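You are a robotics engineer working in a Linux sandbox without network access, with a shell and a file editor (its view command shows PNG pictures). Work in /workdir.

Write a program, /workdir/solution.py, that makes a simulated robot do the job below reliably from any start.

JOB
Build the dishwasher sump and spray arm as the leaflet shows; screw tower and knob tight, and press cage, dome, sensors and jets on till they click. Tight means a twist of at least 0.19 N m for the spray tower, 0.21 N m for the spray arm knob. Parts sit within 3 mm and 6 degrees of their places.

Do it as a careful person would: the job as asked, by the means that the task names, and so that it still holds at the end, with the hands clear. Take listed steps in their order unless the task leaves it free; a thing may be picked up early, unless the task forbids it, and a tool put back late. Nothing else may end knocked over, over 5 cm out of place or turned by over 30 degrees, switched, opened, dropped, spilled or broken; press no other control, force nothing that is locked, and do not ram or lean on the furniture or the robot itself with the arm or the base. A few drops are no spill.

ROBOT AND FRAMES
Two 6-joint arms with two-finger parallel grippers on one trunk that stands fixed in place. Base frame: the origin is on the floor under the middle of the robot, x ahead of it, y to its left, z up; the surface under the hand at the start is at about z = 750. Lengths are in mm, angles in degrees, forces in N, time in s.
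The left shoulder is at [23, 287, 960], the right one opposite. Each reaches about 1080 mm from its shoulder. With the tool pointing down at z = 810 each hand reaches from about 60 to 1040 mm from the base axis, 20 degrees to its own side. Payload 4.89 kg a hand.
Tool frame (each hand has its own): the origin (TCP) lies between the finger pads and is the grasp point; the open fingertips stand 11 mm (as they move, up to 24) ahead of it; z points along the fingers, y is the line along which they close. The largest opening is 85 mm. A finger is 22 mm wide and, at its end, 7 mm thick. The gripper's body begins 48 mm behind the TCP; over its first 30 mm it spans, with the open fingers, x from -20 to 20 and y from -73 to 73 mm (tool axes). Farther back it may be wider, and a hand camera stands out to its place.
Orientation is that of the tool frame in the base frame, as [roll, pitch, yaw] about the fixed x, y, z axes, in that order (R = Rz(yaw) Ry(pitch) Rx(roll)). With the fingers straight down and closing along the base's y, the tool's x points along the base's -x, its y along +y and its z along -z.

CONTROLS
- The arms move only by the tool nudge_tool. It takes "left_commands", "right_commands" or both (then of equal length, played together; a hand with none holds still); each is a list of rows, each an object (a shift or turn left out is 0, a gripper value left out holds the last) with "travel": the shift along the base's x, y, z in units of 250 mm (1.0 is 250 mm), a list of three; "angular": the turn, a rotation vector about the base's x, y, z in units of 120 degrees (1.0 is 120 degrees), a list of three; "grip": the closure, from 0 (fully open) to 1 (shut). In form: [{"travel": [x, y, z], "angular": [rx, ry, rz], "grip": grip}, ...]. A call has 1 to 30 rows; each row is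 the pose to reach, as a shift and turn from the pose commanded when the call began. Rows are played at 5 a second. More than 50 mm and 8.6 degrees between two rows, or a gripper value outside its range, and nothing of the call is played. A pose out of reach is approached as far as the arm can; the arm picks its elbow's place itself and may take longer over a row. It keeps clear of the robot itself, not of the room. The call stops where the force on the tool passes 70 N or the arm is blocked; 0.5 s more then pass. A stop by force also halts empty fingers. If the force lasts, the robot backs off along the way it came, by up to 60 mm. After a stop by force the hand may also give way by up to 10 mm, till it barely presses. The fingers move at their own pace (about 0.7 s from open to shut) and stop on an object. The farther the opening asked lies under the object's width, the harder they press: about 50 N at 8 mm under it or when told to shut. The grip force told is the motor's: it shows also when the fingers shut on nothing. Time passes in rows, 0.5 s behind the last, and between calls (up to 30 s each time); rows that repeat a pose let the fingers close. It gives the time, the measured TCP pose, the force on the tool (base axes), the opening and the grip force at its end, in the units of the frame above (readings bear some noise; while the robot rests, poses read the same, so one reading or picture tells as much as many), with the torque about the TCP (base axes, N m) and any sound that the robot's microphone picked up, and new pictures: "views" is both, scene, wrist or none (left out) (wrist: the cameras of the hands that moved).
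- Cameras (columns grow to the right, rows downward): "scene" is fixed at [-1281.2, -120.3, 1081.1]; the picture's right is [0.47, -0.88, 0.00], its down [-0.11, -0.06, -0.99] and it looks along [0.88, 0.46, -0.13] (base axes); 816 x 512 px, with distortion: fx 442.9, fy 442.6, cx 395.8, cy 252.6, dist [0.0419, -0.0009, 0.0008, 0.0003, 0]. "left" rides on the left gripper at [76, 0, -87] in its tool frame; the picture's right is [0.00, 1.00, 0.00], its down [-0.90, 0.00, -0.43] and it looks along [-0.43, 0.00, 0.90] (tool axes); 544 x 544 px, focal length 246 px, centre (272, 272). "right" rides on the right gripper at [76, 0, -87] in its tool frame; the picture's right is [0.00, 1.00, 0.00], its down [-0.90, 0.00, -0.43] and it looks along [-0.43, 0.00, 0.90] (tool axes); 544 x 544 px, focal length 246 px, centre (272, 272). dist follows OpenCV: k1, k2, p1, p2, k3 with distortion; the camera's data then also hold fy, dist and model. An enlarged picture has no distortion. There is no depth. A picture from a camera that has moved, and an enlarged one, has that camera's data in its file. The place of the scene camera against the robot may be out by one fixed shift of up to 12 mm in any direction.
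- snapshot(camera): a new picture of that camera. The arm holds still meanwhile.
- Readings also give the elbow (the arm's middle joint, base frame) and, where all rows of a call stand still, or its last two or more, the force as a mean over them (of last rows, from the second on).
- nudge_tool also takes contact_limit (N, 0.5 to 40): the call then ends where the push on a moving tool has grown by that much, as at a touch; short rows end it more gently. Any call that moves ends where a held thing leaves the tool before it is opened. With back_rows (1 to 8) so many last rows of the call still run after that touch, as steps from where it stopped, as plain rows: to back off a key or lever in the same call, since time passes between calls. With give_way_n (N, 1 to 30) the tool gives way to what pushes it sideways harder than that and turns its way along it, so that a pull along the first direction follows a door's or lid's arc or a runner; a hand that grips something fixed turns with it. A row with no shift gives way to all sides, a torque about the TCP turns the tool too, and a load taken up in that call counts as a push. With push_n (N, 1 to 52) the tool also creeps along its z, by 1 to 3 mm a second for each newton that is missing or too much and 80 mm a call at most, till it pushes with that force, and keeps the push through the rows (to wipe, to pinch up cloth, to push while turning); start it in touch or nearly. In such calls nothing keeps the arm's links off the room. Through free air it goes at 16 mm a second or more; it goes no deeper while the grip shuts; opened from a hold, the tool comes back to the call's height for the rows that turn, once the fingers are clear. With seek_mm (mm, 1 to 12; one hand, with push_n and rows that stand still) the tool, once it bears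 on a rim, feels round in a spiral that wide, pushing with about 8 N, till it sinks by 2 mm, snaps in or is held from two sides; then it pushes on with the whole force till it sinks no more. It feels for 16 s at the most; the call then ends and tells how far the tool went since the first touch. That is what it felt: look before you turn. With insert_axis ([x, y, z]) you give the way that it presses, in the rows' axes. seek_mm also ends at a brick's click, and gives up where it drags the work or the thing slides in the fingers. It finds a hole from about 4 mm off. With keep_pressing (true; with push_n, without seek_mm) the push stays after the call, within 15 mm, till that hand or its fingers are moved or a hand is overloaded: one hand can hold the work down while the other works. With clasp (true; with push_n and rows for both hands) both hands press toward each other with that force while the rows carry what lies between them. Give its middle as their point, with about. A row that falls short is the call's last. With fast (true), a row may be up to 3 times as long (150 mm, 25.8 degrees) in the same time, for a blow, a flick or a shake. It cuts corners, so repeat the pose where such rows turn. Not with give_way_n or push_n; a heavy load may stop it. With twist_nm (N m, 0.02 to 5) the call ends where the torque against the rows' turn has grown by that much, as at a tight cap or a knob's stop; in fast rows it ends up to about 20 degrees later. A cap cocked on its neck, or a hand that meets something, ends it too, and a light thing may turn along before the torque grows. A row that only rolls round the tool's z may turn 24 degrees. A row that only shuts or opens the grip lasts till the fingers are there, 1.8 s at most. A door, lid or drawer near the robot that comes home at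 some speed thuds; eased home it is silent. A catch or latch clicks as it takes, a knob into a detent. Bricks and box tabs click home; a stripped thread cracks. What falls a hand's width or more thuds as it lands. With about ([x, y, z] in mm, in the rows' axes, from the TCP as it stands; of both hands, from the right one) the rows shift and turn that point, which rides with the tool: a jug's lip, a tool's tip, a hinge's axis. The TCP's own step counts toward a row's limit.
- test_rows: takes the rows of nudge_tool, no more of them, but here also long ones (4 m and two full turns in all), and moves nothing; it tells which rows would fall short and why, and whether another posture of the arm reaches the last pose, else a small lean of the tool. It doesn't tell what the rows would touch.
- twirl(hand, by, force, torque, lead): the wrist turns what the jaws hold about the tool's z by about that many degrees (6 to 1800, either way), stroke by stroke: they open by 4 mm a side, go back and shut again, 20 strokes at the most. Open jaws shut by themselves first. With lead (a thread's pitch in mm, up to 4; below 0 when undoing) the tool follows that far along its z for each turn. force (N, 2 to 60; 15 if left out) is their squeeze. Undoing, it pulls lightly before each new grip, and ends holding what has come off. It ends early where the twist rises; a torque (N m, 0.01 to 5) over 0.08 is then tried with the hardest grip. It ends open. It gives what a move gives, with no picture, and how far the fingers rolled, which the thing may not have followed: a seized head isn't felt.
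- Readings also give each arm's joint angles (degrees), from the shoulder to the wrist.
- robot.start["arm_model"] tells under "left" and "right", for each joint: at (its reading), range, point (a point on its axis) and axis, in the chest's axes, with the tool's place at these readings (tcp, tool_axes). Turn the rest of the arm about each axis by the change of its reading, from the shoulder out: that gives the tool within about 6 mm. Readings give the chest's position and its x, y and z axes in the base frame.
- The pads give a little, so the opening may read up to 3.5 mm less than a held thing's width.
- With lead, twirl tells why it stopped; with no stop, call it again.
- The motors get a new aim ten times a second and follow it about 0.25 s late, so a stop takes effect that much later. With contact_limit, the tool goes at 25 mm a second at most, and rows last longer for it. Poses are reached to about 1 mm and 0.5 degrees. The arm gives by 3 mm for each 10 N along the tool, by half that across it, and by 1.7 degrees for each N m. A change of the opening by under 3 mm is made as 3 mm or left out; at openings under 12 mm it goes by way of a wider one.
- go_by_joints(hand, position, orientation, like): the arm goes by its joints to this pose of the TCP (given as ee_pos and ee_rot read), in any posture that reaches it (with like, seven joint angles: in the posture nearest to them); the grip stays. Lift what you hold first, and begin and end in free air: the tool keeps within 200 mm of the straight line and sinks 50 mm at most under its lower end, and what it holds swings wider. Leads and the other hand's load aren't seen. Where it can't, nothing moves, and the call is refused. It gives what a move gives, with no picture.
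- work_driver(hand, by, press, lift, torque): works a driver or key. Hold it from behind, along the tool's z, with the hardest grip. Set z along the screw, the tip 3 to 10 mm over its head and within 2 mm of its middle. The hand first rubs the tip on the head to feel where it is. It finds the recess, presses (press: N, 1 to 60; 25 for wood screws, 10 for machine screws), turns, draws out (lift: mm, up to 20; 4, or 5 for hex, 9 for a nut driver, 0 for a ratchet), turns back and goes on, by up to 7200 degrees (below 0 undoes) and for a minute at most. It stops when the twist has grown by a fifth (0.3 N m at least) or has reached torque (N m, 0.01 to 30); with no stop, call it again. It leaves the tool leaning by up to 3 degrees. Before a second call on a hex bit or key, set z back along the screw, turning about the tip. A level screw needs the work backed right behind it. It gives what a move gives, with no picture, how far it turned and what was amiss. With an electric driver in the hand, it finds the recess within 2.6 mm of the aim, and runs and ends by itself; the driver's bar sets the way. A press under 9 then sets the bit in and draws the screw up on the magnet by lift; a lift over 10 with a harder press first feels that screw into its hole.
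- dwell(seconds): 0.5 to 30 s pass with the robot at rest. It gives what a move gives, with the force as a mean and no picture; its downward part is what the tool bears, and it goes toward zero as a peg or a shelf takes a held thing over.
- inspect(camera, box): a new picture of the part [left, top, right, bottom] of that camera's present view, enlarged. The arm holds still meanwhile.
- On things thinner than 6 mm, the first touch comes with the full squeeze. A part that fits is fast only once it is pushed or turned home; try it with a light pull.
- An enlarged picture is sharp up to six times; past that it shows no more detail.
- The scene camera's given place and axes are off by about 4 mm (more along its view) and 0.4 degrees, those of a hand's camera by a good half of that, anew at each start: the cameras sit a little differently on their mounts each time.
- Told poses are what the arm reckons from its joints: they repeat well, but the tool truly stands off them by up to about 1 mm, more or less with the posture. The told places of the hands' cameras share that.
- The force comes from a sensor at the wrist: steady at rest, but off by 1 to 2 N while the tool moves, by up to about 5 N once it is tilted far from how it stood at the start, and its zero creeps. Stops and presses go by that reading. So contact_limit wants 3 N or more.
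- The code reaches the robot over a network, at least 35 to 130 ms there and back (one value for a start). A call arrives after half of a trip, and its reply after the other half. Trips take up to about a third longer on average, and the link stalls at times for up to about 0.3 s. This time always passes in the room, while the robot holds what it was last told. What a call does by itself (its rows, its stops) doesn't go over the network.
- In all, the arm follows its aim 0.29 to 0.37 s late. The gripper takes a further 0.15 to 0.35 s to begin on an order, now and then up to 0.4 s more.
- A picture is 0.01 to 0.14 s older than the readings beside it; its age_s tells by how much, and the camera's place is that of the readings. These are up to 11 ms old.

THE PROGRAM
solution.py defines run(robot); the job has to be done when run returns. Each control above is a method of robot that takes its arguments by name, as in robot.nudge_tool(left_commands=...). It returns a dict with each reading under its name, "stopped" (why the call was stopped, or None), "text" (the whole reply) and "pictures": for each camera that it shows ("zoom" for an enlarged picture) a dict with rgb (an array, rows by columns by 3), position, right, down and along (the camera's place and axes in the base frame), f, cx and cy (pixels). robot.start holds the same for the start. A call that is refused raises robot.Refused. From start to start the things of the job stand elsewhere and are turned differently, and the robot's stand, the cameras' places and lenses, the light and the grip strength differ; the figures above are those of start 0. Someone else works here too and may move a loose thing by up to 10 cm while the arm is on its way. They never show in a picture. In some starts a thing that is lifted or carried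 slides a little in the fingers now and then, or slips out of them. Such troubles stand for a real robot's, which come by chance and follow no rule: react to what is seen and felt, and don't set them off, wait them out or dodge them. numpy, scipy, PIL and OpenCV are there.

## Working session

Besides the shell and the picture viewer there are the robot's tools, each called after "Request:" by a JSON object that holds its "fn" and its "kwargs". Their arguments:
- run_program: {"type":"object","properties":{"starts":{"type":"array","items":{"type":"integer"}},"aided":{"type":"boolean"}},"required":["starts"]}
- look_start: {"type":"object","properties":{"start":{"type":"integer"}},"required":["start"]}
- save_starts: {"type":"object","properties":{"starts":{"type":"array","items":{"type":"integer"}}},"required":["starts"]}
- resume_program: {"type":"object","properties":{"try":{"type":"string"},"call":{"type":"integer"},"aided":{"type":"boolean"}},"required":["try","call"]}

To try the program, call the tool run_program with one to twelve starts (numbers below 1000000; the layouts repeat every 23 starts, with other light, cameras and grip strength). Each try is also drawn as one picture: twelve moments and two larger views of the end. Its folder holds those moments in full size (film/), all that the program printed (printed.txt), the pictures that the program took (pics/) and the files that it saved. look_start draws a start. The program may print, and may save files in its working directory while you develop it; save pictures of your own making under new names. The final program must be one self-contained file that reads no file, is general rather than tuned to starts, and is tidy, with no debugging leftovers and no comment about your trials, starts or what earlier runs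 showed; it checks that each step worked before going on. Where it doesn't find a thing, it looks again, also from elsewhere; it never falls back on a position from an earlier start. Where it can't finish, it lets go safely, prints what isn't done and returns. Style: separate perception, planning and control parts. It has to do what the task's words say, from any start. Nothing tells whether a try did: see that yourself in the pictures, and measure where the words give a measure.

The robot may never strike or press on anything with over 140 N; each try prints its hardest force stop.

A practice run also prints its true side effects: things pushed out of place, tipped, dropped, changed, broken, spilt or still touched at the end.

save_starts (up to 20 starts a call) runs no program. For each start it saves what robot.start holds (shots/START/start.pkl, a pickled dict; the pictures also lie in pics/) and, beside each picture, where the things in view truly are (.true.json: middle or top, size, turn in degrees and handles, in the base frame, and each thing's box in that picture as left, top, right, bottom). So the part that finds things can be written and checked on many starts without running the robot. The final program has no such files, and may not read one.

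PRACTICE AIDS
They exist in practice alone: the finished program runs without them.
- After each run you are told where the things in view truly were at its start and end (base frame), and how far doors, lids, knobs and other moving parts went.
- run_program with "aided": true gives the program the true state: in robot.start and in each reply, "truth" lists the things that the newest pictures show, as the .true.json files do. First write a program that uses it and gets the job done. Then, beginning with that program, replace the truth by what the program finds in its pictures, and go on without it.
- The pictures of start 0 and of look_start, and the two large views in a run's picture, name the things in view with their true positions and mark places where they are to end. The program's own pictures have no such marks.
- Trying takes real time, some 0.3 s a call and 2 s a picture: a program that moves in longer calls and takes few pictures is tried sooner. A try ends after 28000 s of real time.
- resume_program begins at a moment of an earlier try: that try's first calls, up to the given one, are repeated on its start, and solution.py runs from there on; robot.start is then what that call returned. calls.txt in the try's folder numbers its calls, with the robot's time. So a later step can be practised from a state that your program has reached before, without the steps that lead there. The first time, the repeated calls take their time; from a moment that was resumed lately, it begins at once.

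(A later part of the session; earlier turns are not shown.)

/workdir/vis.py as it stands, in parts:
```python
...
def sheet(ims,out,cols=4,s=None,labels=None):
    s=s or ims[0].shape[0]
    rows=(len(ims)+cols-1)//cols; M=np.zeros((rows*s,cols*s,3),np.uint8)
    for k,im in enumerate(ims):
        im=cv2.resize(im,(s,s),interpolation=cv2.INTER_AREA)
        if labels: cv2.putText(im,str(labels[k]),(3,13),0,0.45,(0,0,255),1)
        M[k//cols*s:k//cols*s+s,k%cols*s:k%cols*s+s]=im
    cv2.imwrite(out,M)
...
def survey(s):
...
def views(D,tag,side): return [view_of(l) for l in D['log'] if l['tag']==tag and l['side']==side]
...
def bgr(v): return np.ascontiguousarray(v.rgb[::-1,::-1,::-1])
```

```bash
cd /workdir; cat src/c_perception.py
```

```text
from b_models import *  # DEV
# ======================================================================================
# Perception
# ======================================================================================


class Camera:
    """A hand's camera. Its mount (pose in the tool frame) is refined from pictures."""

    def __init__(self, picture, tool):
        told = np.eye(4)
        told[:3] = np.column_stack([picture[key] for key in ("right", "down", "along", "position")])
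        told[:3, :3] = Rotation.from_matrix(told[:3, :3]).as_matrix()
        self.mount = inverse(tool) @ told
        self.focal = picture["f"]
        self.size = picture["rgb"].shape[0]
        self.grey = np.full(3, 0.55)


class View:
    """A picture of a hand's camera, with the pose and the opening of the hand at that moment."""

    def __init__(self, picture, camera, tool, opening):
        self.camera, self.tool, self.opening = camera, tool, opening
        self.rgb = picture["rgb"]
        self.focal, self.centre = picture["f"], np.array([picture["cx"], picture["cy"]]) - 0.5
        blur = max(0.8, 0.25 * self.focal / camera.focal)
        self.smooth = cv2.GaussianBlur(self.rgb.astype(np.float32) / 255, (0, 0), blur)
        self.lab = cv2.cvtColor(self.smooth, cv2.COLOR_RGB2Lab) * np.float32([1, 1.3, 1.3])
        self.clear = np.ones(self.rgb.shape[:2], np.uint8)
        for corners in corners_of(hand_boxes(opening)[:7]):
            outline = cv2.convexHull(self.project(carry(tool, corners)).round().astype(np.int32))
            cv2.fillConvexPoly(self.clear, outline, 0)
        margin = 2 * round(3 * self.focal / camera.focal) + 1
        self.clear = cv2.erode(self.clear, np.ones((margin, margin), np.uint8), borderValue=0)
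        self.maps = {}

    @property
    def pose(self):
        return self.tool @ self.camera.mount

    @property
    def eye(self):
        return origin(self.pose)

    def depth(self, points):
        return (points - self.eye) @ self.pose[:3, 2]

    def project(self, points):
        pose = self.pose
        local = (np.reshape(points, (-1, 3)) - pose[:3, 3]) @ pose[:3, :3]
        pixels = self.centre + self.focal * local[:, :2] / np.maximum(local[:, 2:], 1)
        return pixels.reshape(*np.shape(points)[:-1], 2)

    def rays(self, pixels):
        slopes = (np.asarray(pixels, float) - self.centre) / self.focal
        return np.concatenate([slopes, np.ones_like(slopes[..., :1])], axis=-1) @ self.pose[:3, :3].T

    def on_level(self, pixels, height):
        """Where the rays through pixels meet a level plane."""
        rays = self.rays(pixels)
        return self.eye + rays * (height - self.eye[2]) / np.minimum(rays[..., 2:], -1e-3)

    def shows(self, points, screens=()):
        """Which points are in the picture, and behind neither the hand nor one of the given bodies."""
        pixels = self.project(points)
        shown = ((pixels > 0) & (pixels < len(self.rgb) - 1)).all(axis=-1)
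        shown[shown] = self.clear[tuple(pixels[shown].round().astype(int).T[::-1])] > 0
        for body in screens:
            shown[shown] = ~body.hides(points[shown], self.eye)
        return shown

    def edge_map(self, blur):
        """Per pixel: the edge's strength times cosine and sine of twice its angle, and whether it is in clear view."""
        blur = 2 ** (round(2 * math.log2(max(blur, 0.7))) / 2)
        if blur not in self.maps:
            lab = cv2.GaussianBlur(self.lab, (0, 0), blur)
            dx, dy = (cv2.Sobel(lab, cv2.CV_32F, *order) * math.hypot(blur, 0.8) / 8 for order in ((1, 0), (0, 1)))
            xx, yy, xy = (dx * dx).sum(axis=2), (dy * dy).sum(axis=2), (dx * dy).sum(axis=2)
            scale = self.clear / (xx + yy + 2.0)
            self.maps[blur] = np.dstack([(xx - yy) * scale, 2 * xy * scale, self.clear]).astype(np.float32)
        return self.maps[blur]

    def likeness(self, colour):
        """Per pixel, from 0 to 1: how well it suits a colour of the palette, and better than wood does."""
        if colour not in self.maps:
            logs = np.log(self.smooth / np.float32(self.camera.grey) + 0.06)
            red, blue, light = logs[..., 0] - logs[..., 1], logs[..., 2] - logs[..., 1], logs.mean(axis=2)
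            own, wood = (
                np.exp(-0.5 * (((red - r) ** 2 + (blue - b) ** 2) / spread ** 2
                               + (light - np.clip(light, dark, bright)) ** 2 / 0.2 ** 2))
                for r, b, spread, dark, bright in (PALETTE[colour], PALETTE["wood"]))
            self.maps[colour] = own / (own + (colour != "wood") * wood + 0.05)
        return self.maps[colour]


def sample(image, pixels):
    """The image's values at any array of pixel positions."""
    count = pixels.size // 2
    flat = np.zeros((count // 1024 + 1, 1024, 2), np.float32)
    flat.reshape(-1, 2)[:count] = pixels.reshape(-1, 2)
    values = cv2.remap(image, flat, None, cv2.INTER_LINEAR, borderMode=cv2.BORDER_REPLICATE)
    return values.reshape(-1, *image.shape[2:])[:count].reshape(pixels.shape[:-1] + image.shape[2:])


def visible_edges(body, view, others):
    """The body's edges that the view shows, in the body's frame."""
    points, tangents = body.shape.edges(carry(inverse(body.pose), view.eye))
    shown = view.shows(carry(body.pose, points), {body, *others})
    return points[shown], tangents[shown]


def match_edges(view, points, tangents, reach):
    """Seeks an edge of the picture within `reach` mm across each model edge.

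    Gives the directions of search (base frame), how far along them the edge lies, and its contrast.
    """
    across = unit(np.cross(tangents, points - view.eye))
    pixel = float(np.median(view.depth(points))) / view.focal
    step = max(0.5 * pixel, reach / 24)
    count = math.ceil(max(reach, 1.5 * pixel) / step) + 2
    offsets = np.arange(-count, count + 1) * step
    start = view.project(points)
    pace = view.project(points + across) - start
    profile = sample(view.lab, start[:, None] + offsets[None, :, None] * pace[:, None])
    contrast = np.linalg.norm(profile[:, 2:] - profile[:, :-2], axis=-1) * max(pixel, 0.2, step) / step
    before, middle, after = contrast[:, :-2], contrast[:, 1:-1], contrast[:, 2:]
    nearness = np.exp(-(offsets[2:-2] / offsets[-3]) ** 2)
    merit = np.where((middle >= before) & (middle >= after), np.sqrt(middle) * nearness, 0)
    best = np.arange(len(points)), merit.argmax(axis=1)
    bend = np.minimum(before[best] - 2 * middle[best] + after[best], -1e-6)
    distance = offsets[2:-2][best[1]] + step * np.clip(0.5 * (before[best] - after[best]) / bend, -0.5, 0.5)
    return across, distance, np.where(merit[best] > 0, middle[best], 0)


def align(body, views, freedom, reaches, others=(), axes=np.eye(3), riders=(), camera=None):
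    """Moves the body, with those that ride on it, till their edges lie on those of the pictures.

    `freedom` tells how far the pose may be off, along and about `axes` (0 holds it);
    `reaches` are the shrinking widths of the search. A given camera's mount is fitted too.
    """
    group = [body, *riders]
    spread = np.hstack([freedom, (3, 3, 3, 0.4, 0.4, 0.4) if camera else np.zeros(6)])
    moved = np.zeros(12)
    for round_, reach in enumerate(reaches):
        if round_ % 3 == 0:
            edges = [(view, member, *visible_edges(member, view, [*group, *others]))
                     for view in views for member in group]
        slopes, gaps, weights = [np.zeros((0, 12))], [np.zeros(0)], [np.zeros(0)]
        for view, member, points, tangents in edges:
            if len(points) < 5:
                continue
            points = carry(member.pose, points)
            across, distance, contrast = match_edges(view, points, tangents @ member.pose[:3, :3].T, reach)
            mount = view.tool[:3, :3]
            slopes.append(np.hstack([
                across @ axes, np.radians(np.cross(points - body.middle, across)) @ axes,
                -across @ mount, -np.radians(np.cross(points - view.eye, across)) @ mount]))
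            gaps.append(distance)
            weights.append(np.clip(contrast / 6 - 0.15, 0, 1))
        slopes, gaps, weights = np.vstack(slopes) * spread, np.hstack(gaps), np.hstack(weights)
        step = np.zeros(12)
        for _ in range(4):
            trust = weights / (1 + ((gaps - slopes @ step) / max(0.15, reach / 4)) ** 2) / max(0.5, reach) ** 2
            step = np.linalg.solve(slopes.T @ (slopes * trust[:, None]) + np.eye(12),
                                   slopes.T @ (trust * gaps) - moved)
        moved += step
        step *= spread
        motion = shift(axes @ step[:3]) @ turn(axes @ step[3:6], body.middle)
        for member in group:
            member.pose = motion @ member.pose
        if camera:
            camera.mount = shift(step[6:9]) @ turn(step[9:], origin(camera.mount)) @ camera.mount


def grid(reach, step):
    """Level offsets that fill a disc."""
    line_ = np.arange(-(reach // step), reach // step + 1) * step
    offsets = np.array([(x, y, 0.0) for x in line_ for y in line_])
    return offsets[np.linalg.norm(offsets, axis=1) <= reach]


def thinned(count, *arrays):
    keep = np.linspace(0, len(arrays[0]) - 1, min(count, len(arrays[0]))).astype(int)
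    return [array[keep] for array in arrays]


def edge_support(view, points, tangents, offsets, tolerance):
    """For each offset of some model edges: the mean support by the picture's edges, and the share in view."""
    moved = offsets[:, None] + points
    start = view.project(moved)
    dx, dy = np.moveaxis(unit(view.project(moved + tangents) - start), -1, 0)
    blur = tolerance * view.focal / max(float(np.median(view.depth(moved))), 60)
    cosine, sine, clear = np.moveaxis(sample(view.edge_map(blur), start), -1, 0)
    share = clear.mean(axis=1)
    return (cosine * (dy * dy - dx * dx) - 2 * sine * dx * dy).mean(axis=1) / np.maximum(share, 0.6), share


def peaks(scores, places, count, distance):
    """Indices of the best scores whose places lie apart."""
    found, free = [], np.ones(len(scores), bool)
    while free.any() and len(found) < count:
        found.append(int(np.where(free, scores, -np.inf).argmax()))
        free &= np.linalg.norm(places - places[found[-1]], axis=1) > distance
    return found


def find_housing(view, table):
    """The housing in a view, and how well it fits: first its rim, then the turn that suits its ports."""
    centre = view.eye * (1, 1, 0) + Z * table
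    offsets = grid(600, 6)
    rim, _ = edge_support(view, *circle(centre + Z * 43, 107, 12), offsets, 2.5)
    found = []
    for index in peaks(rim, offsets, 3, 60):
        body = Body(HOUSING, shift(centre + offsets[index]))
        points, tangents = thinned(400, *HOUSING.edges(carry(inverse(body.pose), view.eye)))
        tops = points[:, 2] > 42
        nearby = grid(6, 3)
        trials = [(pose, edge_support(view, carry(pose, points[tops]), tangents[tops] @ pose[:3, :3].T, nearby, 1.5)[0])
                  for pose in (body.pose @ turn(Z * yaw) for yaw in range(0, 360, 4))]
        pose, support = max(trials, key=lambda trial: trial[1].max())
        body.pose = shift(nearby[support.argmax()]) @ pose
        align(body, [view], (10, 10, 5, 0, 0, 5), (4, 3, 3, 2, 2, 1.5))
        points, tangents = visible_edges(body, view, ())
        if len(points) > 100:
            support, _ = edge_support(view, carry(body.pose, points), tangents @ body.pose[:3, :3].T, np.zeros((1, 3)), 0.7)
            found.append((support[0], body))
    return max(found, key=lambda pair: pair[0], default=(0, None))


def visible_faces(body, view, others):
    """Points of the body's surface that face the camera, and their colours."""
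    points, normals, colours = thinned(600, body.shape.points, body.shape.normals, body.shape.colours)
    points = carry(body.pose, points)
    shown = (normals @ body.pose[:3, :3].T * unit(view.eye - points)).sum(axis=1) > 0.35
    shown[shown] = view.shows(points[shown], {body, *others})
    return points[shown], colours[shown]


def colour_support(view, points, colours, offsets):
    """For each offset of some coloured points: how well the picture's colours suit them."""
    pixels = view.project(offsets[:, None] + points)
    return sum(sample(view.likeness(colour), pixels[:, colours == colour]).sum(axis=1)
               for colour in set(colours)) / len(points)


def supports(body, view, others, offsets, tolerance, within=math.inf, count=400):
    """For each offset of a body: the support by the view's edges and by its colours, from 0 to 1.

    Only what lies `within` that distance of the body's axis counts.
    """
    edges, tangents = visible_edges(body, view, others)
    near = np.hypot(*edges[:, :2].T) < within
    edges, tangents = thinned(count, edges[near], tangents[near])
    faces, colours = visible_faces(body, view, others)
    near = np.hypot(*carry(inverse(body.pose), faces)[:, :2].T) < within
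    faces, colours = thinned(count // 2, faces[near], colours[near])
    if len(edges) < 20 or len(faces) < 8:
        return np.zeros((2, len(offsets)))
    return (edge_support(view, carry(body.pose, edges), tangents @ body.pose[:3, :3].T, offsets, tolerance)[0],
            colour_support(view, faces, colours, offsets))


def match(body, view, others=(), tolerance=0.4):
    """How well a view shows a body at its pose, from 0 to 1."""
    return float(np.prod(supports(body, view, others, np.zeros((1, 3)), tolerance)))


def rest_poses(shape, tilts):
    """Poses of a shape on a level top, with its middle over the origin, for given tilts."""
    poses = []
    for angle in tilts:
        pose = turn(Y * angle) @ shift(-shape.middle)
        pose = shift(-Z * carry(pose, shape.points)[:, 2].min()) @ pose
        yaws = range(0, 360, 12) if shape.wide or angle % 180 else (0,)
        poses += [turn(Z * yaw) @ pose for yaw in yaws]
    return poses


def orient(body, views, period, others=()):
    """Turns a body about its own axis to where it suits the views best."""
    step = min(8, 200 / body.shape.radius)
    tolerance = step * body.shape.radius / 130 if body.shape.wide else 0.4
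    poses = [body.pose @ turn(Z * angle) for angle in np.arange(-period / 2, period / 2, step)]
    body.pose = max(poses, key=lambda pose: sum(
        match(Body(body.shape, pose), view, others, tolerance) for view in views))


def spot(kind, view, places, tilts, others=(), tries=3):
    """Seeks parts of a kind at some places of support. Gives pairs (score, body), the best first."""
    shape = kind.shape
    blur = 0.4 * min(shape.radius, 30) * view.focal / float(np.median(view.depth(places)))
    small = cv2.resize(view.likeness(shape.colour) * view.clear, None, fx=0.25, fy=0.25, interpolation=cv2.INTER_AREA)
    middles = places + Z * min(shape.height / 2, shape.radius)
    tint = sample(cv2.GaussianBlur(small, (0, 0), blur / 4), (view.project(middles) - 1.5) / 4)
    places = places[(tint > (0.4 if shape.wide else 0.12)) & view.shows(middles)]
    tiles = np.unique(places[:, :2] // 120, axis=0, return_inverse=True)[1].ravel()
    trials = []
    for tile, pose in itertools.product(np.unique(tiles), rest_poses(shape, tilts)):
        inside = places[tiles == tile]
        centre = inside[np.linalg.norm(inside - inside.mean(axis=0), axis=1).argmin()]
        edges, colours = supports(Body(shape, shift(centre) @ pose), view, (), inside - centre,
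                                  2 if shape.wide else 1, 60, 100)
        scores = colours * (edges + 0.5)
        trials += [(scores[index], shift(inside[index]) @ pose) for index in peaks(scores, inside, tries, 12)]
    if not trials:
        return []
    scores, poses = map(np.array, zip(*trials))
    marks = np.array([[0, 0, 0, 1], [0, 0, shape.height, 1], [30 * shape.wide, 0, 0, 1]]).T
    found = []
    for index in peaks(scores, (poses @ marks).reshape(len(poses), -1), tries, 10):
        body = Body(shape, poses[index])
        slant = 8 if 1 < tilt(body.pose) < 179 else 0
        if shape.wide:
            orient(body, [view], 24, others)
        align(body, [view], (3, 3, 0, slant, slant, 5), (4, 3, 2, 1.5) if shape.wide else (2, 1.5), others)
        if kind.period and not shape.wide:
            orient(body, [view], kind.period, others)
        align(body, [view], (3, 3, 0, slant, slant, 5), (1.5, 1, 1, 0.7), others)
        found.append((match(body, view, others), body))
    return sorted(found, key=lambda pair: -pair[0])


def find_tray(view, centre, yaw):
    """The tray near a place on the table, from its colour and then its edges; None if there is none."""
    places = centre + grid(230, 3) + Z * TRAY_FLOOR
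    wooden = (sample(view.likeness("wood"), view.project(places)) > 0.6) & view.shows(places)
    if wooden.sum() < 2500:
        return None
    body = Body(TRAY, shift(*np.median(places[wooden], axis=0)[:2], centre[2]))
    rim = stacked([solid.edges(None, 8) for solid in TRAY.solids[1:]])
    points, tangents = (column[rim[0][:, 2] == TRAY_RIM] for column in rim)
    nearby = grid(36, 2.5)
    trials = [(pose, edge_support(view, carry(pose, points), tangents @ pose[:3, :3].T, nearby, 2)[0])
              for pose in (body.pose @ turn(Z * (yaw + angle)) for angle in range(-30, 31, 2))]
    pose, support = max(trials, key=lambda trial: trial[1].max())
    body.pose = shift(nearby[support.argmax()]) @ pose
    align(body, [view], (3, 3, 0, 0, 0, 2), (3, 2, 1.5, 1.5, 1, 1))
    return body if match(body, view, tolerance=1) > 0.4 else None


def find_table_edge(view, frame):
    """The table's left edge as a pose whose y runs along it: the line where the bright top ends."""
    along = np.arange(BENCH_FRONT + 40, BENCH_BACK, 3)[:, None] * Y
    offsets = np.arange(-BENCH_WIDTH - 60, -BENCH_WIDTH + 90, 0.5)[:, None, None] * X
    trials = []
    for angle in np.arange(-12, 12.1, 0.5):
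        pose = frame @ turn(Z * angle)
        inner, outer = (view.project(carry(pose, along + offsets + side * X)) for side in (1.5, -1.5))
        drop = np.clip(sample(view.lab[..., 0], inner) - sample(view.lab[..., 0], outer), -8, 8)
        plain = sample(view.likeness("white") * view.clear, inner) * (1 - sample(view.likeness("wood"), outer))
        scores = (drop * plain).mean(axis=1)
        trials.append((scores.max(), pose @ shift(offsets[scores.argmax(), 0])))
    score, pose = max(trials, key=lambda trial: trial[0])
    return pose if score > 2 else None


def calibrate(housing, views):
    """Fits the housing's pose and the camera's mount and white balance to views from several sides."""
    camera = views[0].camera
    align(housing, views, (10, 10, 0, 0, 0, 5), (8, 6, 5, 4, 3, 3), camera=camera)
    align(housing, views, (3, 3, 3, 0, 0, 2), (3, 2, 2, 1.5, 1, 1, 0.7, 0.5, 0.5), camera=camera)
    camera.grey = np.median([np.median(sample(view.smooth, view.project(visible_faces(housing, view, ())[0])), axis=0)
                             for view in views], axis=0)
    return min(match(housing, view) for view in views)


def pin_down(kind, body, views, others):
    """Fits a part in any attitude to two views. Its distance from the first is sought with the second."""
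    offsets = np.arange(-45, 45, 1.0)[:, None] * unit(body.middle - views[0].eye)
    edges, colours = supports(body, views[1], (), offsets, 1)
    body.pose = shift(offsets[(colours * (edges + 0.5)).argmax()]) @ body.pose
    align(body, views, (3, 3, 3, 8, 8, 8), (3, 3, 2, 2, 1.5, 1), others)
    if kind.period and not kind.shape.wide:
        orient(body, views, kind.period, others)
    align(body, views, (2, 2, 2, 4, 4, 4), (1, 1, 0.7, 0.5), others)
    return min(match(body, view, others) for view in views)


def fit_in_hand(kind, view, guess):
    """The pose of a held part in the tool frame, which may have slid between the pads, and its score."""
    axes, pivot = view.tool[:3, :3], carry(view.tool, Z * 15)
    offsets = grid(12, 1.5)[:, (0, 2, 1)] @ axes.T
    trials = []
    for angle in range(-24, 25, 6):
        pose = turn(axes[:, 1] * angle, pivot) @ view.tool @ guess
        edges, colours = supports(Body(kind.shape, pose), view, (), offsets, 0.8, 80, 150)
        scores = colours * (edges + 0.5) - 0.004 * np.linalg.norm(offsets, axis=1) - 0.002 * abs(angle)
        trials.append((scores.max(), shift(offsets[scores.argmax()]) @ pose))
    fits = []
    for pose, bonus in ((view.tool @ guess, 0.05), (max(trials, key=lambda trial: trial[0])[1], 0)):
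        body = Body(kind.shape, pose)
        align(body, [view], (2, 0.5, 2, 0.5, 4, 2 * bool(kind.period)), (2, 1.5, 1, 1, 0.7, 0.5, 0.4), axes=axes)
        fits.append((match(body, view) + bonus, inverse(view.tool) @ body.pose))
    return max(fits, key=lambda fit: fit[0])


def seen_apart(shape, view, first, second):
    """How far a shape at two poses seems to be apart, across the line of sight."""
    points = thinned(100, shape.points[np.hypot(*shape.points[:, :2].T) < 80])[0]
    pixels = view.project(carry(first, points)) - view.project(carry(second, points))
    return float(np.linalg.norm(pixels, axis=1).mean() * view.depth(carry(first, shape.middle)) / view.focal)
```

```bash
cd /workdir; cat src/d_planning.py src/e_control.py; cat exph.py
```

```text
from c_perception import *  # DEV
# ======================================================================================
# Planning
# ======================================================================================


def tool_pose(position, yaw, lean=0.0):
    """Tool pose with the fingers down, then leant forward (away from the camera) and turned by yaw."""
    return shift(position) @ turn(Z * yaw) @ turn(-Y * lean) @ FINGERS_DOWN


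class Linkage:
    """Kinematics of one arm, from the model that the robot gives."""

    def __init__(self, model, chest):
        real = [index for index, axis in enumerate(model["axis"]) if any(axis)]
        self.at, self.range = np.array(model["at"])[real], np.array(model["range"])[real]
        self.points = carry(chest, np.array(model["point"])[real])
        self.axes = unit(np.array(model["axis"])[real] @ chest[:3, :3].T)
        self.tool = shift(model["tcp"])
        self.tool[:3, :3] = Rotation.from_matrix(np.array(model["tool_axes"]).T).as_matrix()
        self.tool = chest @ self.tool
        self.offset = (origin(self.tool) - self.points[0]) @ self.axes[1] * np.sign(
            self.axes[1] @ np.cross(Z, origin(self.tool) - self.points[0]))

    def bearing(self, position):
        """Direction of the arm's plane when the tool hangs at a position."""
        x, y, _ = position - self.points[0]
        return math.degrees(math.atan2(y, x) - math.asin(np.clip(self.offset / math.hypot(x, y), -1, 1)))

    def split(self, tool):
        """A tool's turn as its swing away from straight down and its yaw, within the wrist's range."""
        lean = swing(-Z, tool[:3, 2])
        yaw = heading(turn(-lean) @ tool @ FINGERS_DOWN)
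        bearing = self.bearing(origin(tool))
        return lean, bearing + wrap(yaw - bearing)

    def between(self, start, end, step, angle_step):
        """Poses along a straight way from one pose to another that the wrist can follow."""
        (lean0, yaw0), (lean1, yaw1) = self.split(start), self.split(end)
        way = origin(end) - origin(start)
        count = math.ceil(max(np.linalg.norm(way) / step,
                              (np.linalg.norm(lean1 - lean0) + abs(yaw1 - yaw0)) / angle_step, 1))
        return [shift(origin(start) + t * way) @ turn(lean0 + t * (lean1 - lean0))
                @ turn(Z * (yaw0 + t * (yaw1 - yaw0))) @ FINGERS_DOWN for t in np.arange(1, count + 1) / count]

    def forward(self, joints):
        pose, points, axes = np.eye(4), [], []
        for point, axis, angle in zip(self.points, self.axes, joints - self.at):
            points.append(carry(pose, point))
            axes.append(pose[:3, :3] @ axis)
            pose = pose @ turn(axis * angle, point)
        return pose @ self.tool, np.array(points), np.array(axes)

    def reach(self, tool):
        """The places of the joints with the tool at a pose; None if that is not within easy reach."""
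        joints = self.at.copy()
        swivel = self.bearing(origin(tool)) - self.bearing(origin(self.tool))
        joints[0] += swivel * self.axes[0][2]
        joints[5] += (self.split(tool)[1] - self.split(self.tool)[1] - swivel) * self.axes[5][2]
        for _ in range(40):
            pose, points, axes = self.forward(joints)
            miss = np.hstack([origin(tool) - origin(pose), 4 * rotation_vector(tool @ inverse(pose))])
            if np.linalg.norm(miss) < 1:
                within = (joints > self.range[:, 0] + 12) & (joints < self.range[:, 1] - 12)
                return points if within.all() and 20 < abs(joints[4]) < 160 else None
            slopes = np.hstack([np.radians(np.cross(axes, origin(pose) - points)), 4 * axes]).T
            step = np.linalg.solve(slopes.T @ slopes + 0.05 * np.eye(6), slopes.T @ miss)
            joints += step / max(1, np.abs(step).max() / 15)
            joints[2] = max(joints[2], 5)
        return None


def hand_clearance(tool, opening, points):
    """Least distance from the hand to any of the points."""
    if not len(points):
        return math.inf
    boxes = hand_boxes(opening)
    local = carry(inverse(tool), points)[:, None]
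    outside = np.maximum(np.maximum(boxes[..., 0] - local, local - boxes[..., 1]), 0)
    return math.sqrt((outside ** 2).sum(axis=-1).min())


def upright_grip(kind, yaw, lean, tips):
    """Tool pose in a part's frame that holds it with the pads' lowest corner at a height."""
    inset = 11 - 5 * min(1, abs(lean) / 30)
    crossing = np.array([math.copysign(11 - inset, lean), 0, fingertip(kind.width)])
    height = tips + inset * abs(math.sin(math.radians(lean)))
    return tool_pose((*kind.hold_at, height), yaw, lean) @ shift(-crossing)
from d_planning import *  # DEV
# ======================================================================================
# Control
# ======================================================================================


def told_pose(reply, side):
    pose = shift(reply[side + "_ee_pos"])
    pose[:3, :3] = Rotation.from_euler("xyz", reply[side + "_ee_rot"], degrees=True).as_matrix()
    return pose


class Hand:
    """One arm with its gripper and camera."""

    def __init__(self, robot, side):
        self.robot, self.side = robot, side
        self.read(robot.start)
        self.aim = self.pose
        chest = shift(robot.start["chest position"])
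        chest[:3, :3] = np.array(robot.start["chest axes"]).T
        self.linkage = Linkage(robot.start["arm_model"][side], chest)
        self.camera = Camera(robot.start["pictures"][side], self.pose)

    def read(self, reply):
        self.pose = told_pose(reply, self.side)
        self.opening = reply[self.side + "_grip_width"]
        self.squeeze = reply[self.side + "_finger_force"]
        self.force = np.array(reply.get(self.side + "_mean force", reply[self.side + "_wrist_force"]))
        self.torque = np.array(reply[self.side + "_torque"])

    def play(self, poses, opening=None, **options):
        """Goes through poses in one call."""
        rows = [{"travel": ((origin(pose) - origin(self.aim)) / 250).tolist(),
                 "angular": (rotation_vector(pose @ inverse(self.aim)) / 120).tolist()} for pose in poses]
        if opening is not None:
            for row in rows:
                row["grip"] = float(np.clip(1 - opening / FULL_OPENING, 0, 1))
        reply = self.robot.nudge_tool(**{self.side + "_commands": rows}, **options)
        self.read(reply)
        self.aim = self.pose if reply["stopped"] or "push_n" in options else poses[-1]
        return reply

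    def move(self, target, step=45, rest=1, **options):
        """Goes to a pose in a straight line, and rests there for some rows."""
        poses = self.linkage.between(self.aim, target, step, 8) + [target] * rest
        for first in range(0, len(poses), 20):
            reply = self.play(poses[first:first + 20], **options)
            if reply["stopped"]:
                break
        return reply

    def settle(self, target, tolerance=0.3):
        """Trims the aim till the tool is measured at a nearby pose, seen from above."""
        for _ in range(5):
            miss = (origin(target) - origin(self.pose)) * (1, 1, 0)
            if np.linalg.norm(miss) < tolerance:
                break
            self.play([shift(0.8 * miss) @ self.aim] * 2)

    def set_opening(self, opening):
        return self.play([self.aim], opening)

    def look(self, point=None, radius=None):
        """A view of the whole field, or an enlarged one of a ball around a point."""
        if point is None:
            picture = self.robot.snapshot(camera=self.side)["pictures"][self.side]
        else:
            size, local = self.camera.size, carry(inverse(self.pose @ self.camera.mount), point)
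            stretch = np.linalg.norm(local) / local[2] ** 2
            half = int(np.clip(self.camera.focal * radius * stretch, size / 12, size / 2))
            middle = np.clip(size / 2 + self.camera.focal * local[:2] / local[2], half, size - half).astype(int)
            box = [*(middle - half).tolist(), *(middle + half).tolist()]
            picture = self.robot.inspect(camera=self.side, box=box)["pictures"]["zoom"]
        return View(picture, self.camera, self.pose, self.opening)
import pickle
np.set_printoptions(precision=2,suppress=True,linewidth=200)
NAMES={'overfill float':'float','check ball':'ball','float dome':'dome','ball cage':'cage','heat sensor':'heat sensor','turbidity sensor':'turbidity sensor','sump screen':'screen','diverter disc':'diverter disc','spray tower':'tower','fine filter':'fine filter','coarse filter':'coarse filter','arm bearing ring':'bearing ring','lower spray arm':'spray arm','spray arm knob':'knob','blue spray jet':'blue jet'}
LOG=[]
def keep(v,tag,hand): LOG.append(dict(tag=tag,side=hand.side,tool=v.tool,opening=v.opening,mount=v.camera.mount.copy(),pic=dict(rgb=v.rgb,f=v.focal,cx=v.centre[0]+.5,cy=v.centre[1]+.5))); return v
def over(hand,P,height,yaw,lean=0,slant=0):
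    T=tool_pose((0,0,0),yaw,lean); eye=P+turn(Z*yaw)[:3,:3]@np.array([-math.tan(math.radians(slant))*height,0,height])
    return shift(eye-origin(T@hand.camera.mount))@T
def extra(rep):
    return [l[:150] for l in rep['text'].split('\n') if not l.startswith(('t:','left_','right_','chest','head pan')) and 'joints allow' not in l]
def show(tag,h,rep): print('  ',tag,origin(h.pose),'F',h.force,'T',h.torque,'w',h.opening,'sq',h.squeeze,extra(rep))
PARK=dict(left=tool_pose((350,480,1050),0),right=tool_pose((380,-420,1050),0))
def calibrate(h,H):
    vs=[]; c=origin(H.pose)+Z*50; y0=-20 if h.side=='left' else 0
    for yaw,ht,lean,slant in((90,200,-10,0),(0,190,15,35),(-90,200,-10,0),(-45,300,0,-10)):
        h.move(over(h,c,ht,y0+yaw,lean,slant),rest=2); vs.append(keep(h.look(c,115),'cal',h))
    align(H,vs,(10,10,3,0,0,5),(6,5,4,3,2,2,1.5,1,1,0.7,0.5,0.5),camera=h.camera)
    print(h.side,'housing',origin(H.pose),heading(H.pose),origin(h.camera.mount))
def lift(h,z=985):
    T=h.aim.copy(); T[2,3]=max(z,T[2,3]); h.move(T,rest=0)
def pick(h,kind,b,yaw,lean=0):
    lift(h)
    h.move(over(h,origin(b.pose),200,yaw,lean,lean),rest=2,opening=kind.width+12)
    v=keep(h.look(b.middle,max(36,min(b.shape.reach*1.2,120))),'pick '+kind.name,h)
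    align(b,[v],(3,3,0,0,0,5 if kind.period else 0),(3,2,2,1.5,1,1,0.7,0.5,0.5))
    gy=yaw-heading(b.pose)
    if kind.closing is not None: gy=gy+wrap(kind.closing+90-gy,180)
    g=upright_grip(kind,gy,lean,kind.tips[0]); T=b.pose@g
    h.move(shift(Z*(kind.shape.height-kind.tips[0]+15))@T,rest=0)
    h.move(shift(Z*3)@T,step=10); h.settle(T); r=h.move(shift(origin(h.aim-h.pose)*(1,1,0))@T)
    r=h.set_opening(kind.width-8); show('gripped',h,r)
    g=inverse(b.pose)@h.pose
    if kind.closing is None or True:
        off=carry(inverse(g),np.array([*kind.hold_at,kind.tips[0]]))[1]; g=g@shift(0,off,0)
    h.move(shift(Z*30)@h.aim,step=15,rest=0); lift(h); show('lifted',h,h.move(h.aim,rest=2))
    held=Body(kind.shape,h.pose@inverse(g)); v=keep(h.look(held.middle,max(30,min(held.shape.reach*1.1,90))),'held '+kind.name,h); p0=held.pose.copy()
    LOG[-1]['g']=g
    align(held,[v],(1,1,1,0.5,3,2 if kind.period else 0),(2,1.5,1,1,0.7,0.5),axes=h.pose[:3,:3])
    print('   in hand shift',h.pose[:3,:3].T@(held.middle-carry(p0,held.shape.middle)),h.pose[:3,:3].T@rotation_vector(held.pose@inverse(p0)))
    return g
def hover(h,kind,g,H,seat,yaw,mounted):
    def tool():
        S=H.pose@seat
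        if not kind.period: S=S@turn(Z*(yaw-heading(S@g@FINGERS_DOWN)))
        else: S=S@turn(Z*kind.period*round(wrap(yaw-heading(S@g@FINGERS_DOWN))/kind.period))
        return S@g
    T=tool(); V=T.copy(); V[2,3]=985; V[:2,3]+=(origin(H.pose)-origin(V@h.camera.mount))[:2]*0.6
    h.move(V,step=35,rest=2)
    v=keep(h.look(origin(H.pose)+Z*45,110),'seat '+kind.name,h)
    align(H,[v],(3,3,0,0,0,2),(2,1.5,1,1,0.7,0.5),others=[Body(kind.shape,h.pose@inverse(g))]+[Body(s,H.pose@p) for s,p in mounted])
    print('   housing',origin(H.pose),round(heading(H.pose),2))
    T=tool(); V=T.copy(); V[2,3]=985; h.move(V,step=35,rest=0)
    h.move(shift(Z*(kind.entry+3))@T,step=20); h.settle(T)
    return T

def resumed(robot,start,log):
    S=pickle.load(open(f'/workdir/shots/{start}/start.pkl','rb')); now=robot.start
    class Rb: pass
    rb=Rb(); rb.start=S
    L,R=Hand(rb,'left'),Hand(rb,'right')
    old=pickle.load(open(log,'rb'))
    for h in (L,R):
        h.robot=robot; h.read(now); h.aim=h.pose
        h.camera.mount=[l for l in old if l['side']==h.side][-1]['mount']
    return L,R,old

def press(h,H,xy,top,yaw,forces=(10,16,22,28,34,40)):
    P=carry(H.pose,np.array([*xy,top])); T=tool_pose(P+Z*fingertip(0),yaw)
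    V=T.copy(); V[2,3]=985; h.move(V,opening=0)
    h.move(shift(Z*8)@T,step=20); h.settle(T); z=lambda:round(h.pose[2,3]-T[2,3],1)
    r=h.move(shift(-Z*12)@h.aim,step=3,rest=0,contact_limit=4); show(f'touch {z()}',h,r)
    for F in forces:
        r=h.play([h.aim]*6,push_n=F); show(f'push {F} {z()} t{r["t"]}',h,r)
    h.move(shift(Z*40)@h.aim,step=15); h.aim=h.pose; lift(h)
```

View /workdir/start0/pics/000_left.png

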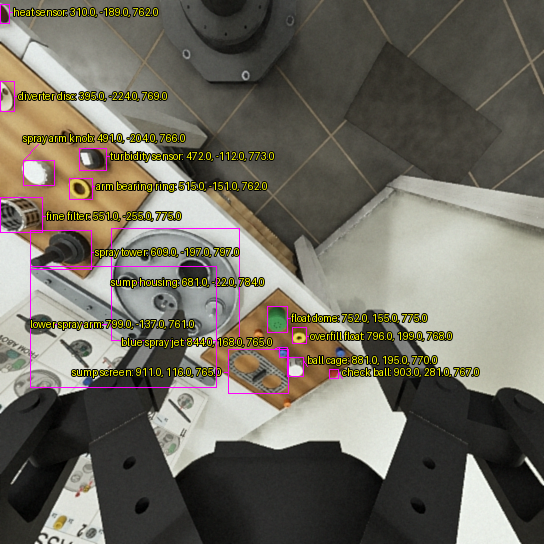

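```bash
cd /workdir; ls; ls runs | tail -30; cat vis.py; cat t12.py; cat t15.py; cat exp9.py; cat truth.py
```

```text
__pycache__
build.py
dev.py
exp1.py
exp2.py
exp3.py
exp4.py
exp5.py
exp6.py
exp7.py
exp8.py
exp9.py
exph.py
fit_h.py
fitdev.py
geo.py
mont.py
pics
runs
shots
solution.py
src
start0
t1.py
t10.py
t11.py
t12.py
t13.py
t14.py
t15.py
t2.py
t3.py
t4.py
t5.py
t6.py
t7.py
t8.py
t9.py
tmp
truth.py
vis.py
011_start2
012_start2
013_start2
014_start2
015_start2
016_start2
017_start2
018_start100
018_start101
018_start102
018_start103
018_start92
018_start93
018_start94
018_start95
018_start96
018_start97
018_start98
018_start99
019_start104
019_start105
019_start106
019_start107
019_start108
019_start109
019_start110
019_start111
019_start112
019_start113
019_start114
import sys; sys.path.insert(0,'/workdir/src')
import pickle
from c_perception import *
np.set_printoptions(precision=2,suppress=True,linewidth=200)
def T_of(p,R):
    T=np.eye(4);T[:3,:3]=R;T[:3,3]=p;return T
def nominal():
    c=Camera.__new__(Camera); c.focal=246.4; c.size=544; c.grey=np.full(3,.55)
    c.mount=T_of([75.8,0,-86.5],np.array([[0,1,0],[-0.9029,0,-0.43],[-0.43,0,0.9029]]).T); return c
def overlay(view,bodies,s=1,crop=None,flip=False):
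    im=cv2.resize(np.ascontiguousarray(view.rgb[...,::-1]),None,fx=s,fy=s,interpolation=cv2.INTER_CUBIC)
    for b in bodies:
        p,t=visible_edges(b,view,[o for o in bodies if o is not b])
        for u,v in (view.project(carry(b.pose,p))+0.5)*s-0.5: cv2.circle(im,(int(round(u*16)),int(round(v*16))),10,(255,0,255),-1,cv2.LINE_AA,4)
    return im[::-1,::-1].copy() if flip else im
def sheet(ims,out,cols=4,s=None,labels=None):
    s=s or ims[0].shape[0]
    rows=(len(ims)+cols-1)//cols; M=np.zeros((rows*s,cols*s,3),np.uint8)
    for k,im in enumerate(ims):
        im=cv2.resize(im,(s,s),interpolation=cv2.INTER_AREA)
        if labels: cv2.putText(im,str(labels[k]),(3,13),0,0.45,(0,0,255),1)
        M[k//cols*s:k//cols*s+s,k%cols*s:k%cols*s+s]=im
    cv2.imwrite(out,M)
def view_of(l):
    c=nominal(); c.mount=l['mount']; c.grey=l.get('grey',c.grey); return View(l['pic'],c,l['tool'],l['opening'])
def survey(s):
    import glob
    D=pickle.load(open(glob.glob(f'/workdir/runs/*_start{s}/survey.pkl')[0],'rb'))
    for side in('left','right'):
        H=Body(HOUSING,D['H'][side]); cols=[]
        for l in D['log']:
            if l['side']==side and l['tag']=='cal':
                v=view_of(l); P,_=visible_faces(H,v,()); cols.append(np.median(sample(v.smooth,v.project(P)[None])[0],0))
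        for l in D['log']:
            if l['side']==side: l['grey']=np.median(cols,0)
    return D
def views(D,tag,side): return [view_of(l) for l in D['log'] if l['tag']==tag and l['side']==side]
NAMES={'overfill float':'float','check ball':'ball','float dome':'dome','ball cage':'cage','heat sensor':'heat sensor','turbidity sensor':'turbidity sensor','sump screen':'screen','diverter disc':'diverter disc','spray tower':'tower','fine filter':'fine filter','coarse filter':'coarse filter','arm bearing ring':'bearing ring','lower spray arm':'spray arm','spray arm knob':'knob','blue spray jet':'blue jet','orange spray jet':'orange jet'}
def bgr(v): return np.ascontiguousarray(v.rgb[::-1,::-1,::-1])
from vis import *
import time,sys
from collections import defaultdict
LEFT=['screen','dome','cage','float','ball','orange jet','blue jet']; RIGHT=['tower','coarse filter','fine filter','diverter disc','knob','bearing ring','turbidity sensor','heat sensor']
def uniq(f):
    o=[]
    for x in f:
        if all(np.linalg.norm(x[1].middle-y[1].middle)>10 for y in o): o.append(x)
    return o
def job(s):
    D=survey(s); out=[]; ims=[]
    for side,sg,names in(('left',-1,LEFT),('right',1,RIGHT)):
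        v=views(D,'tray',side)[0]; H=D['H'][side]
        T=find_tray(v,750,carry(H,(sg*260,0,0)),heading(H))
        P=carry(H,grid(300,2.5)+(sg*260,0,0)); P[:,2]=750; loc=carry(inverse(T.pose),P); h=carry(inverse(H),P)
        P[(abs(loc[:,:2])<(122,116)).all(1),2]=758
        P=P[(abs(h[:,1])<190)&(abs(h[:,0])<420)&(np.hypot(*h[:,:2].T)>110)&(abs(h[:,0])<405)&(h[:,1]>-170)]; B=[]
        for n in names:
            t0=time.time(); k=KINDS[n]; c=2 if 'jet' in n else 1
            f=uniq(spot(k,v,P if not k.shape.wide else P[::3],(0,),tries=4)); f2=spot(k,v,P,(90,110,180),tries=6) if n in('heat sensor','tower') else []
            tr=[np.array(t['centre']) for t in D['truth'] if NAMES.get(t['name'])==n]
            err=min([np.linalg.norm((b.middle-p)[:2]) for p in tr for _,b in sorted(f+f2,key=lambda p:-p[0])[:c]],default=-1)
            out.append((n,s,[round(float(x[0]),2) for x in f[:c+1]],[(round(float(x[0]),2),round(tilt(x[1].pose))) for x in f2[:2]],round(float(err),1),time.time()-t0))
            for _,b in sorted(f+f2,key=lambda p:-p[0])[:c]:
                B.append(b); P=P[np.linalg.norm((P-b.middle)[:,:2],axis=1)>min(b.shape.radius,40)+3]
        ims.append(overlay(v,B,1,flip=True))
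    cv2.imwrite(f'tmp/d{s}.png',np.hstack(ims))
    return out
if __name__=='__main__':
    from multiprocessing import Pool
    cv2.setNumThreads(0)
    R=sum(Pool(2).map(job,range(104,115)),[])
    for n in LEFT+RIGHT:
        r=[x for x in R if x[0]==n]; c=2 if 'jet' in n else 1
        best=np.array([x[2][c-1] if len(x[2])>=c else 0 for x in r]); sec=np.array([x[2][c] if len(x[2])>c else 0 for x in r])
        print(f'{n:17s} t{np.mean([x[5] for x in r]):.1f} true',np.percentile(best,[0,10,50]),'false',np.percentile(sec,[50,90,100]),'err',np.median([x[4] for x in r]),[(x[1],x[2],x[4]) for x in r if (x[4]>3 or len(x[2])<c or x[2][c-1]<.5) and n!='heat sensor'])
    for x in R:
        if x[0]=='heat sensor' or (x[0]=='tower' and x[1] in(104,)): print(x[:5])
from vis import *
import pickle
def job(s):
    D=survey(s); o=[]
    t=[t for t in D['truth'] if t['name']=='sump housing'][0]; rng=np.random.default_rng(s)
    for side in('right','left'):
        V=views(D,'cal',side); c=nominal(); m=V[0].camera.mount
        for v in V: v.camera=c
        H=Body(HOUSING,shift(*(t['centre'][:2]+rng.normal(0,3,2)),750)@turn(Z*(t['yaw']+rng.normal(0,1))))
        sc=calibrate(H,V); o.append(f"{sc:.2f} {(origin(H.pose)-(*t['centre'][:2],750)).round(1)} dm {np.linalg.norm(origin(c.mount)-origin(m)):.1f}")
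    E=find_table_edge(views(D,'tray','left')[0],D['H']['left'])
    return f'{s} {o} '+('none' if E is None else f'wall {(E[0,3]+E[1,3])*.7071+WALL_GAP:.1f} {heading(E):.1f}')
if __name__=='__main__':
    from multiprocessing import Pool
    cv2.setNumThreads(0); print('\n'.join(Pool(2).map(job,range(92,115))))
def probe(h,H,P,yaw,lean,d,tag):
    T=tool_pose(carry(H.pose,P),yaw,lean)@shift(0,0,-fingertip(0)); V=T.copy(); V[2,3]=1000
    h.move(V,opening=0); h.move(T); r=h.move(shift(d)@T,step=8,rest=0,contact_limit=4)
    tip=carry(h.pose,(-11,0,fingertip(0))); print(tag,'tip base',tip.round(),'h',carry(inverse(H.pose),tip).round(),'x+y',round((tip[0]+tip[1])*.7071),'x-y',round((tip[0]-tip[1])*.7071),bool(r['stopped']))
    h.move(T); h.move(V,opening=85)
def run(robot):
    L,R=Hand(robot,'left'),Hand(robot,'right')
    sc,H0=max((find_housing(View(robot.start['pictures'][h.side],h.camera,h.pose,85),750) for h in (L,R)),key=lambda p:p[0])
    out=dict(truth=robot.start['truth'],H={})
    for h,o,side in((R,L,1),(L,R,-1)):
        o.move(PARK[o.side]); H=Body(HOUSING,H0.pose.copy()); c=origin(H.pose)+Z*50; y0=heading(H.pose)+90; vs=[]
        for yaw,ht,lean,slant in((125,200,-10,0),(35,190,15,35),(-55,200,-10,0),(0,300,0,-10)):
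            h.move(over(h,c,ht,y0+yaw,lean,slant),rest=2); vs.append(keep(h.look(c,115),'cal',h))
        align(H,vs,(10,10,5,0,0,5),(8,6,5,4,3,2,2,1.5,1,1,0.7,0.5,0.5),camera=h.camera); out['H'][h.side]=H.pose
        keep(h.look(),'wide',h)
        P=carry(H.pose,(side*260,0,0)); h.move(over(h,P,360,y0,0,5),rest=2); keep(h.look(P,205),'tray',h); keep(h.look(),'traywide',h)
        for dx in(-90,90):
            for dy in(-90,90): keep(h.look(carry(H.pose,(side*260+dx,dy,0)),110),'quarter',h)
        t=[t for t in out['truth'] if t['name']=='heat sensor']
        if side==1 and t:
            P=np.array(t[0]['centre'],float)
            h.move(over(h,P,170,y0,0,0),rest=2); keep(h.look(P,45),'close',h)
            h.move(over(h,P,140,y0+60,0,30),rest=2); keep(h.look(P,45),'close',h); lift(h)
        if side==1:
            probe(h,H,(0,150,70),-45,40,np.array([90.,-90,0]),'leaf'); probe(h,H,(0,170,190),-45,40,np.array([110.,-110,0]),'leaf')
        else: probe(h,H,(-370,-50,110),45,50,np.array([110.,110,0]),'wall')
        for l in LOG:
            if l['side']==h.side: l['mount']=h.camera.mount.copy()
    out['log']=LOG; pickle.dump(out,open('survey.pkl','wb'))
import json
def truth(s):
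    T={}
    for c in ['scene','left','right']:
        for t in json.load(open(f'/workdir/shots/{s}/pics/000_{c}.true.json'))['things']:
            T[t['name']]=t
    return T
```

```bash
cd /workdir; export OMP_NUM_THREADS=1 OPENBLAS_NUM_THREADS=1; python3 -c "
from vis import *
ims=[]
for s in (104,112,113):
    D=survey(s)
    for side in ('left','right'):
        ims.append(bgr(views(D,'tray',side)[0]))
    ims.append(bgr(views(D,'wide','right')[0]))
sheet(ims,'tmp/o.png',3,500)
import pickle
S=pickle.load(open('shots/0/start.pkl','rb')); print([k for k in S]); print(S['arm_model']['left'])
print(D['truth'][0])
"; head -c 1500 runs/017_start2/calls.txt; tail -20 runs/017_start2/printed.txt | cut -c1-260
```

```text
['stopped', 'text', 't', 'left_ee_pos', 'left_ee_rot', 'left_wrist_force', 'left_torque', 'left_grip_width', 'left_finger_force', 'left_joint angles', 'left_elbow', 'right_ee_pos', 'right_ee_rot', 'right_wrist_force', 'right_torque', 'right_grip_width', 'right_finger_force', 'right_joint angles', 'right_elbow', 'chest position', 'chest axes', 'pictures', 'arm_model']
{'at': [15.64, 6.68, 0.01, 92.55, 99.25, 90.05, 15.56], 'range': [[-170.0, 170.0], [-95.0, 112.0], [0.0, 0.0], [2.0, 164.0], [-66.0, 273.0], [-170.0, 170.0], [-175.0, 175.0]], 'point': [[60.0, 420.0, 0.0], [22.8, 287.1, 0.0], [22.8, 287.1, 0.0], [105.7, 399.9, 422.1], [478.3, 295.6, 359.3], [444.1, 173.3, 359.3], [540.4, 146.4, 259.3]], 'axis': [[0.0, 0.0, -1.0], [0.2696, 0.963, 0.0], [0.0, 0.0, 0.0], [0.2696, 0.963, 0.0], [-0.2696, -0.963, 0.0], [0.963, -0.2696, 0.0004], [-0.0006, -0.0007, 1.0]], 'slides': [False, False, False, False, False, False, False], 'tcp': [540.5, 146.5, 117.3], 'tool_axes': [[-1.0, 0.0013, -0.0006], [0.0013, 1.0, 0.0007], [0.0006, 0.0007, -1.0]]}
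{'name': 'sump housing', 'centre': [634.0, -39.0, 784.0], 'size': [216.0, 216.0, 68.0], 'yaw': -135.0, 'tilt': 0, 'foot_top_z': [750.0, 818.0]}
1 2.6 s nudge_tool
2 6.3 s nudge_tool
3 6.4 s inspect
4 10.4 s nudge_tool
5 10.5 s inspect
6 14.4 s nudge_tool
7 14.5 s inspect
8 17.1 s nudge_tool
9 17.1 s inspect
10 18.4 s nudge_tool
11 21.7 s nudge_tool
12 25.1 s nudge_tool
13 25.1 s inspect
14 29.1 s nudge_tool
15 29.1 s inspect
16 33.1 s nudge_tool
17 33.2 s inspect
18 35.7 s nudge_tool
19 35.8 s inspect
20 37.0 s nudge_tool
21 38.0 s nudge_tool
22 40.9 s nudge_tool
23 41.0 s inspect
24 42.3 s nudge_tool
25 43.9 s nudge_tool
26 45.0 s nudge_tool
27 46.2 s nudge_tool
28 47.3 s nudge_tool
29 48.4 s nudge_tool
30 49.6 s nudge_tool
31 50.7 s nudge_tool
32 52.1 s nudge_tool
33 53.2 s nudge_tool
34 54.5 s nudge_tool
35 55.9 s nudge_tool
36 55.9 s inspect
37 58.3 s nudge_tool
38 58.4 s inspect
39 59.6 s nudge_tool
40 61.6 s nudge_tool
41 62.7 s nudge_tool
42 62.8 s inspect
43 65.3 s nudge_tool
44 66.7 s nudge_tool
45 68.4 s nudge_tool
46 68.5 s inspect
47 69.6 s nudge_tool
48 70.6 s nudge_tool
49 73.7 s nudge_tool
50 73.8 s inspect
51 75.2 s nudge_tool
52 76.7 s nudge_tool
53 77.8 s nudge_tool
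54 79.0 s nudge_tool
55 80.1 s nudge_tool
56 81.3 s nudge_tool
57 82.4 s nudge_tool
58 83.6 s nudge_tool
59 85.8 s nudge_tool
60 86.9 s nudge_tool
61 88.3 s nudge_tool
62 89.6 s nudge_tool
63 89.7 s inspect
64 92.6 s nudge_tool
65 92.7 s inspect
66 93.9 s nudge_tool
67 96.0 s nudge_tool
68 97.2 s nudge_tool
69 97.2 s inspect
70 98.4 s nudge_tool
71 99.7 s nudge_tool
72 101.5 s nudge_tool
73 101.5 s inspect
74 102.7 s nudge_tool
75 103.6    in hand shift [ 0.3  -0.12 -0.46] [-0.    0.91  0.  ]
arm [614.3   39.95 851.03] -157.2011961374595 0.5894097027019922
   touch -1.9 [ 0.14 -0.23] [451.1 -21.5 895.4] F [ 1.3  0.2 -0.6] T [-0.07  0.15 -0.01] w 16.7 sq 26.2 []
arm [614.35  40.23 850.92] -157.83713765654187 1.0820734402042347
   L 1.9 [775.9 106.7 907.3] F [ 0.86 -0.52 -0.1 ] T [0.03 0.07 0.02] w 0.0 sq 33.2 []
   R 1.7 [452.3 -25.8 907.1] F [ 0.32 -0.2   0.91] T [0.02 0.09 0.01] w 0.0 sq 32.6 []
   L -0.8 [775.8 106.8 904.6] F [ 0.81 -0.71  0.37] T [0.15 0.1  0.04] w 0.0 sq 32.5 []
   R -0.8 [452.2 -25.9 904.6] F [0.21 0.05 0.98] T [-0.02  0.04  0.  ] w 0.0 sq 33.2 []
   L -4.2 [775.6 106.6 901.2] F [ 0.75 -0.33  0.37] T [0.02 0.06 0.03] w 0.0 sq 32.9 []
   R -4.0 [452.5 -25.9 901.4] F [0.29 0.01 0.83] T [-0.02  0.07  0.  ] w 0.0 sq 32.7 []
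   L -6.8 [775.7 106.7 898.6] F [ 0.69 -0.59  0.09] T [0.11 0.06 0.03] w 0.0 sq 33.1 []
   R -6.9 [452.4 -25.7 898.5] F [ 0.1  -0.1   0.92] T [0.07 0.03 0.01] w 0.0 sq 33.0 []
   L -10.0 [775.7 106.7 895.4] F [ 0.96 -0.6   0.24] T [0.07 0.14 0.05] w 0.0 sq 33.7 []
   R -9.9 [452.3 -25.9 895.5] F [ 0.42 -0.05  0.95] T [-0.01  0.06  0.01] w 0.0 sq 32.7 []
   L -12.4 [775.9 106.9 893. ] F [ 0.82 -1.2   0.03] T [0.13 0.11 0.04] w 0.0 sq 33.1 []
   R -12.8 [452.2 -25.8 892.6] F [ 0.08 -0.57  0.92] T [0.1  0.08 0.02] w 0.0 sq 33.2 []
   L -15.7 [775.9 106.8 889.7] F [ 0.92 -0.66  0.32] T [0.06 0.12 0.04] w 0.0 sq 32.5 []
   R -15.7 [452.5 -26.1 889.7] F [ 0.08 -0.42  0.72] T [0.09 0.03 0.01] w 0.0 sq 33.2 []
   L -18.4 [775.7 106.9 887. ] F [ 1.15 -0.89  0.7 ] T [0.15 0.17 0.05] w 0.0 sq 33.4 []
   R -18.7 [452.4 -25.9 886.7] F [ 0.25 -0.55  2.64] T [0.01 0.07 0.02] w 0.0 sq 33.2 []
```

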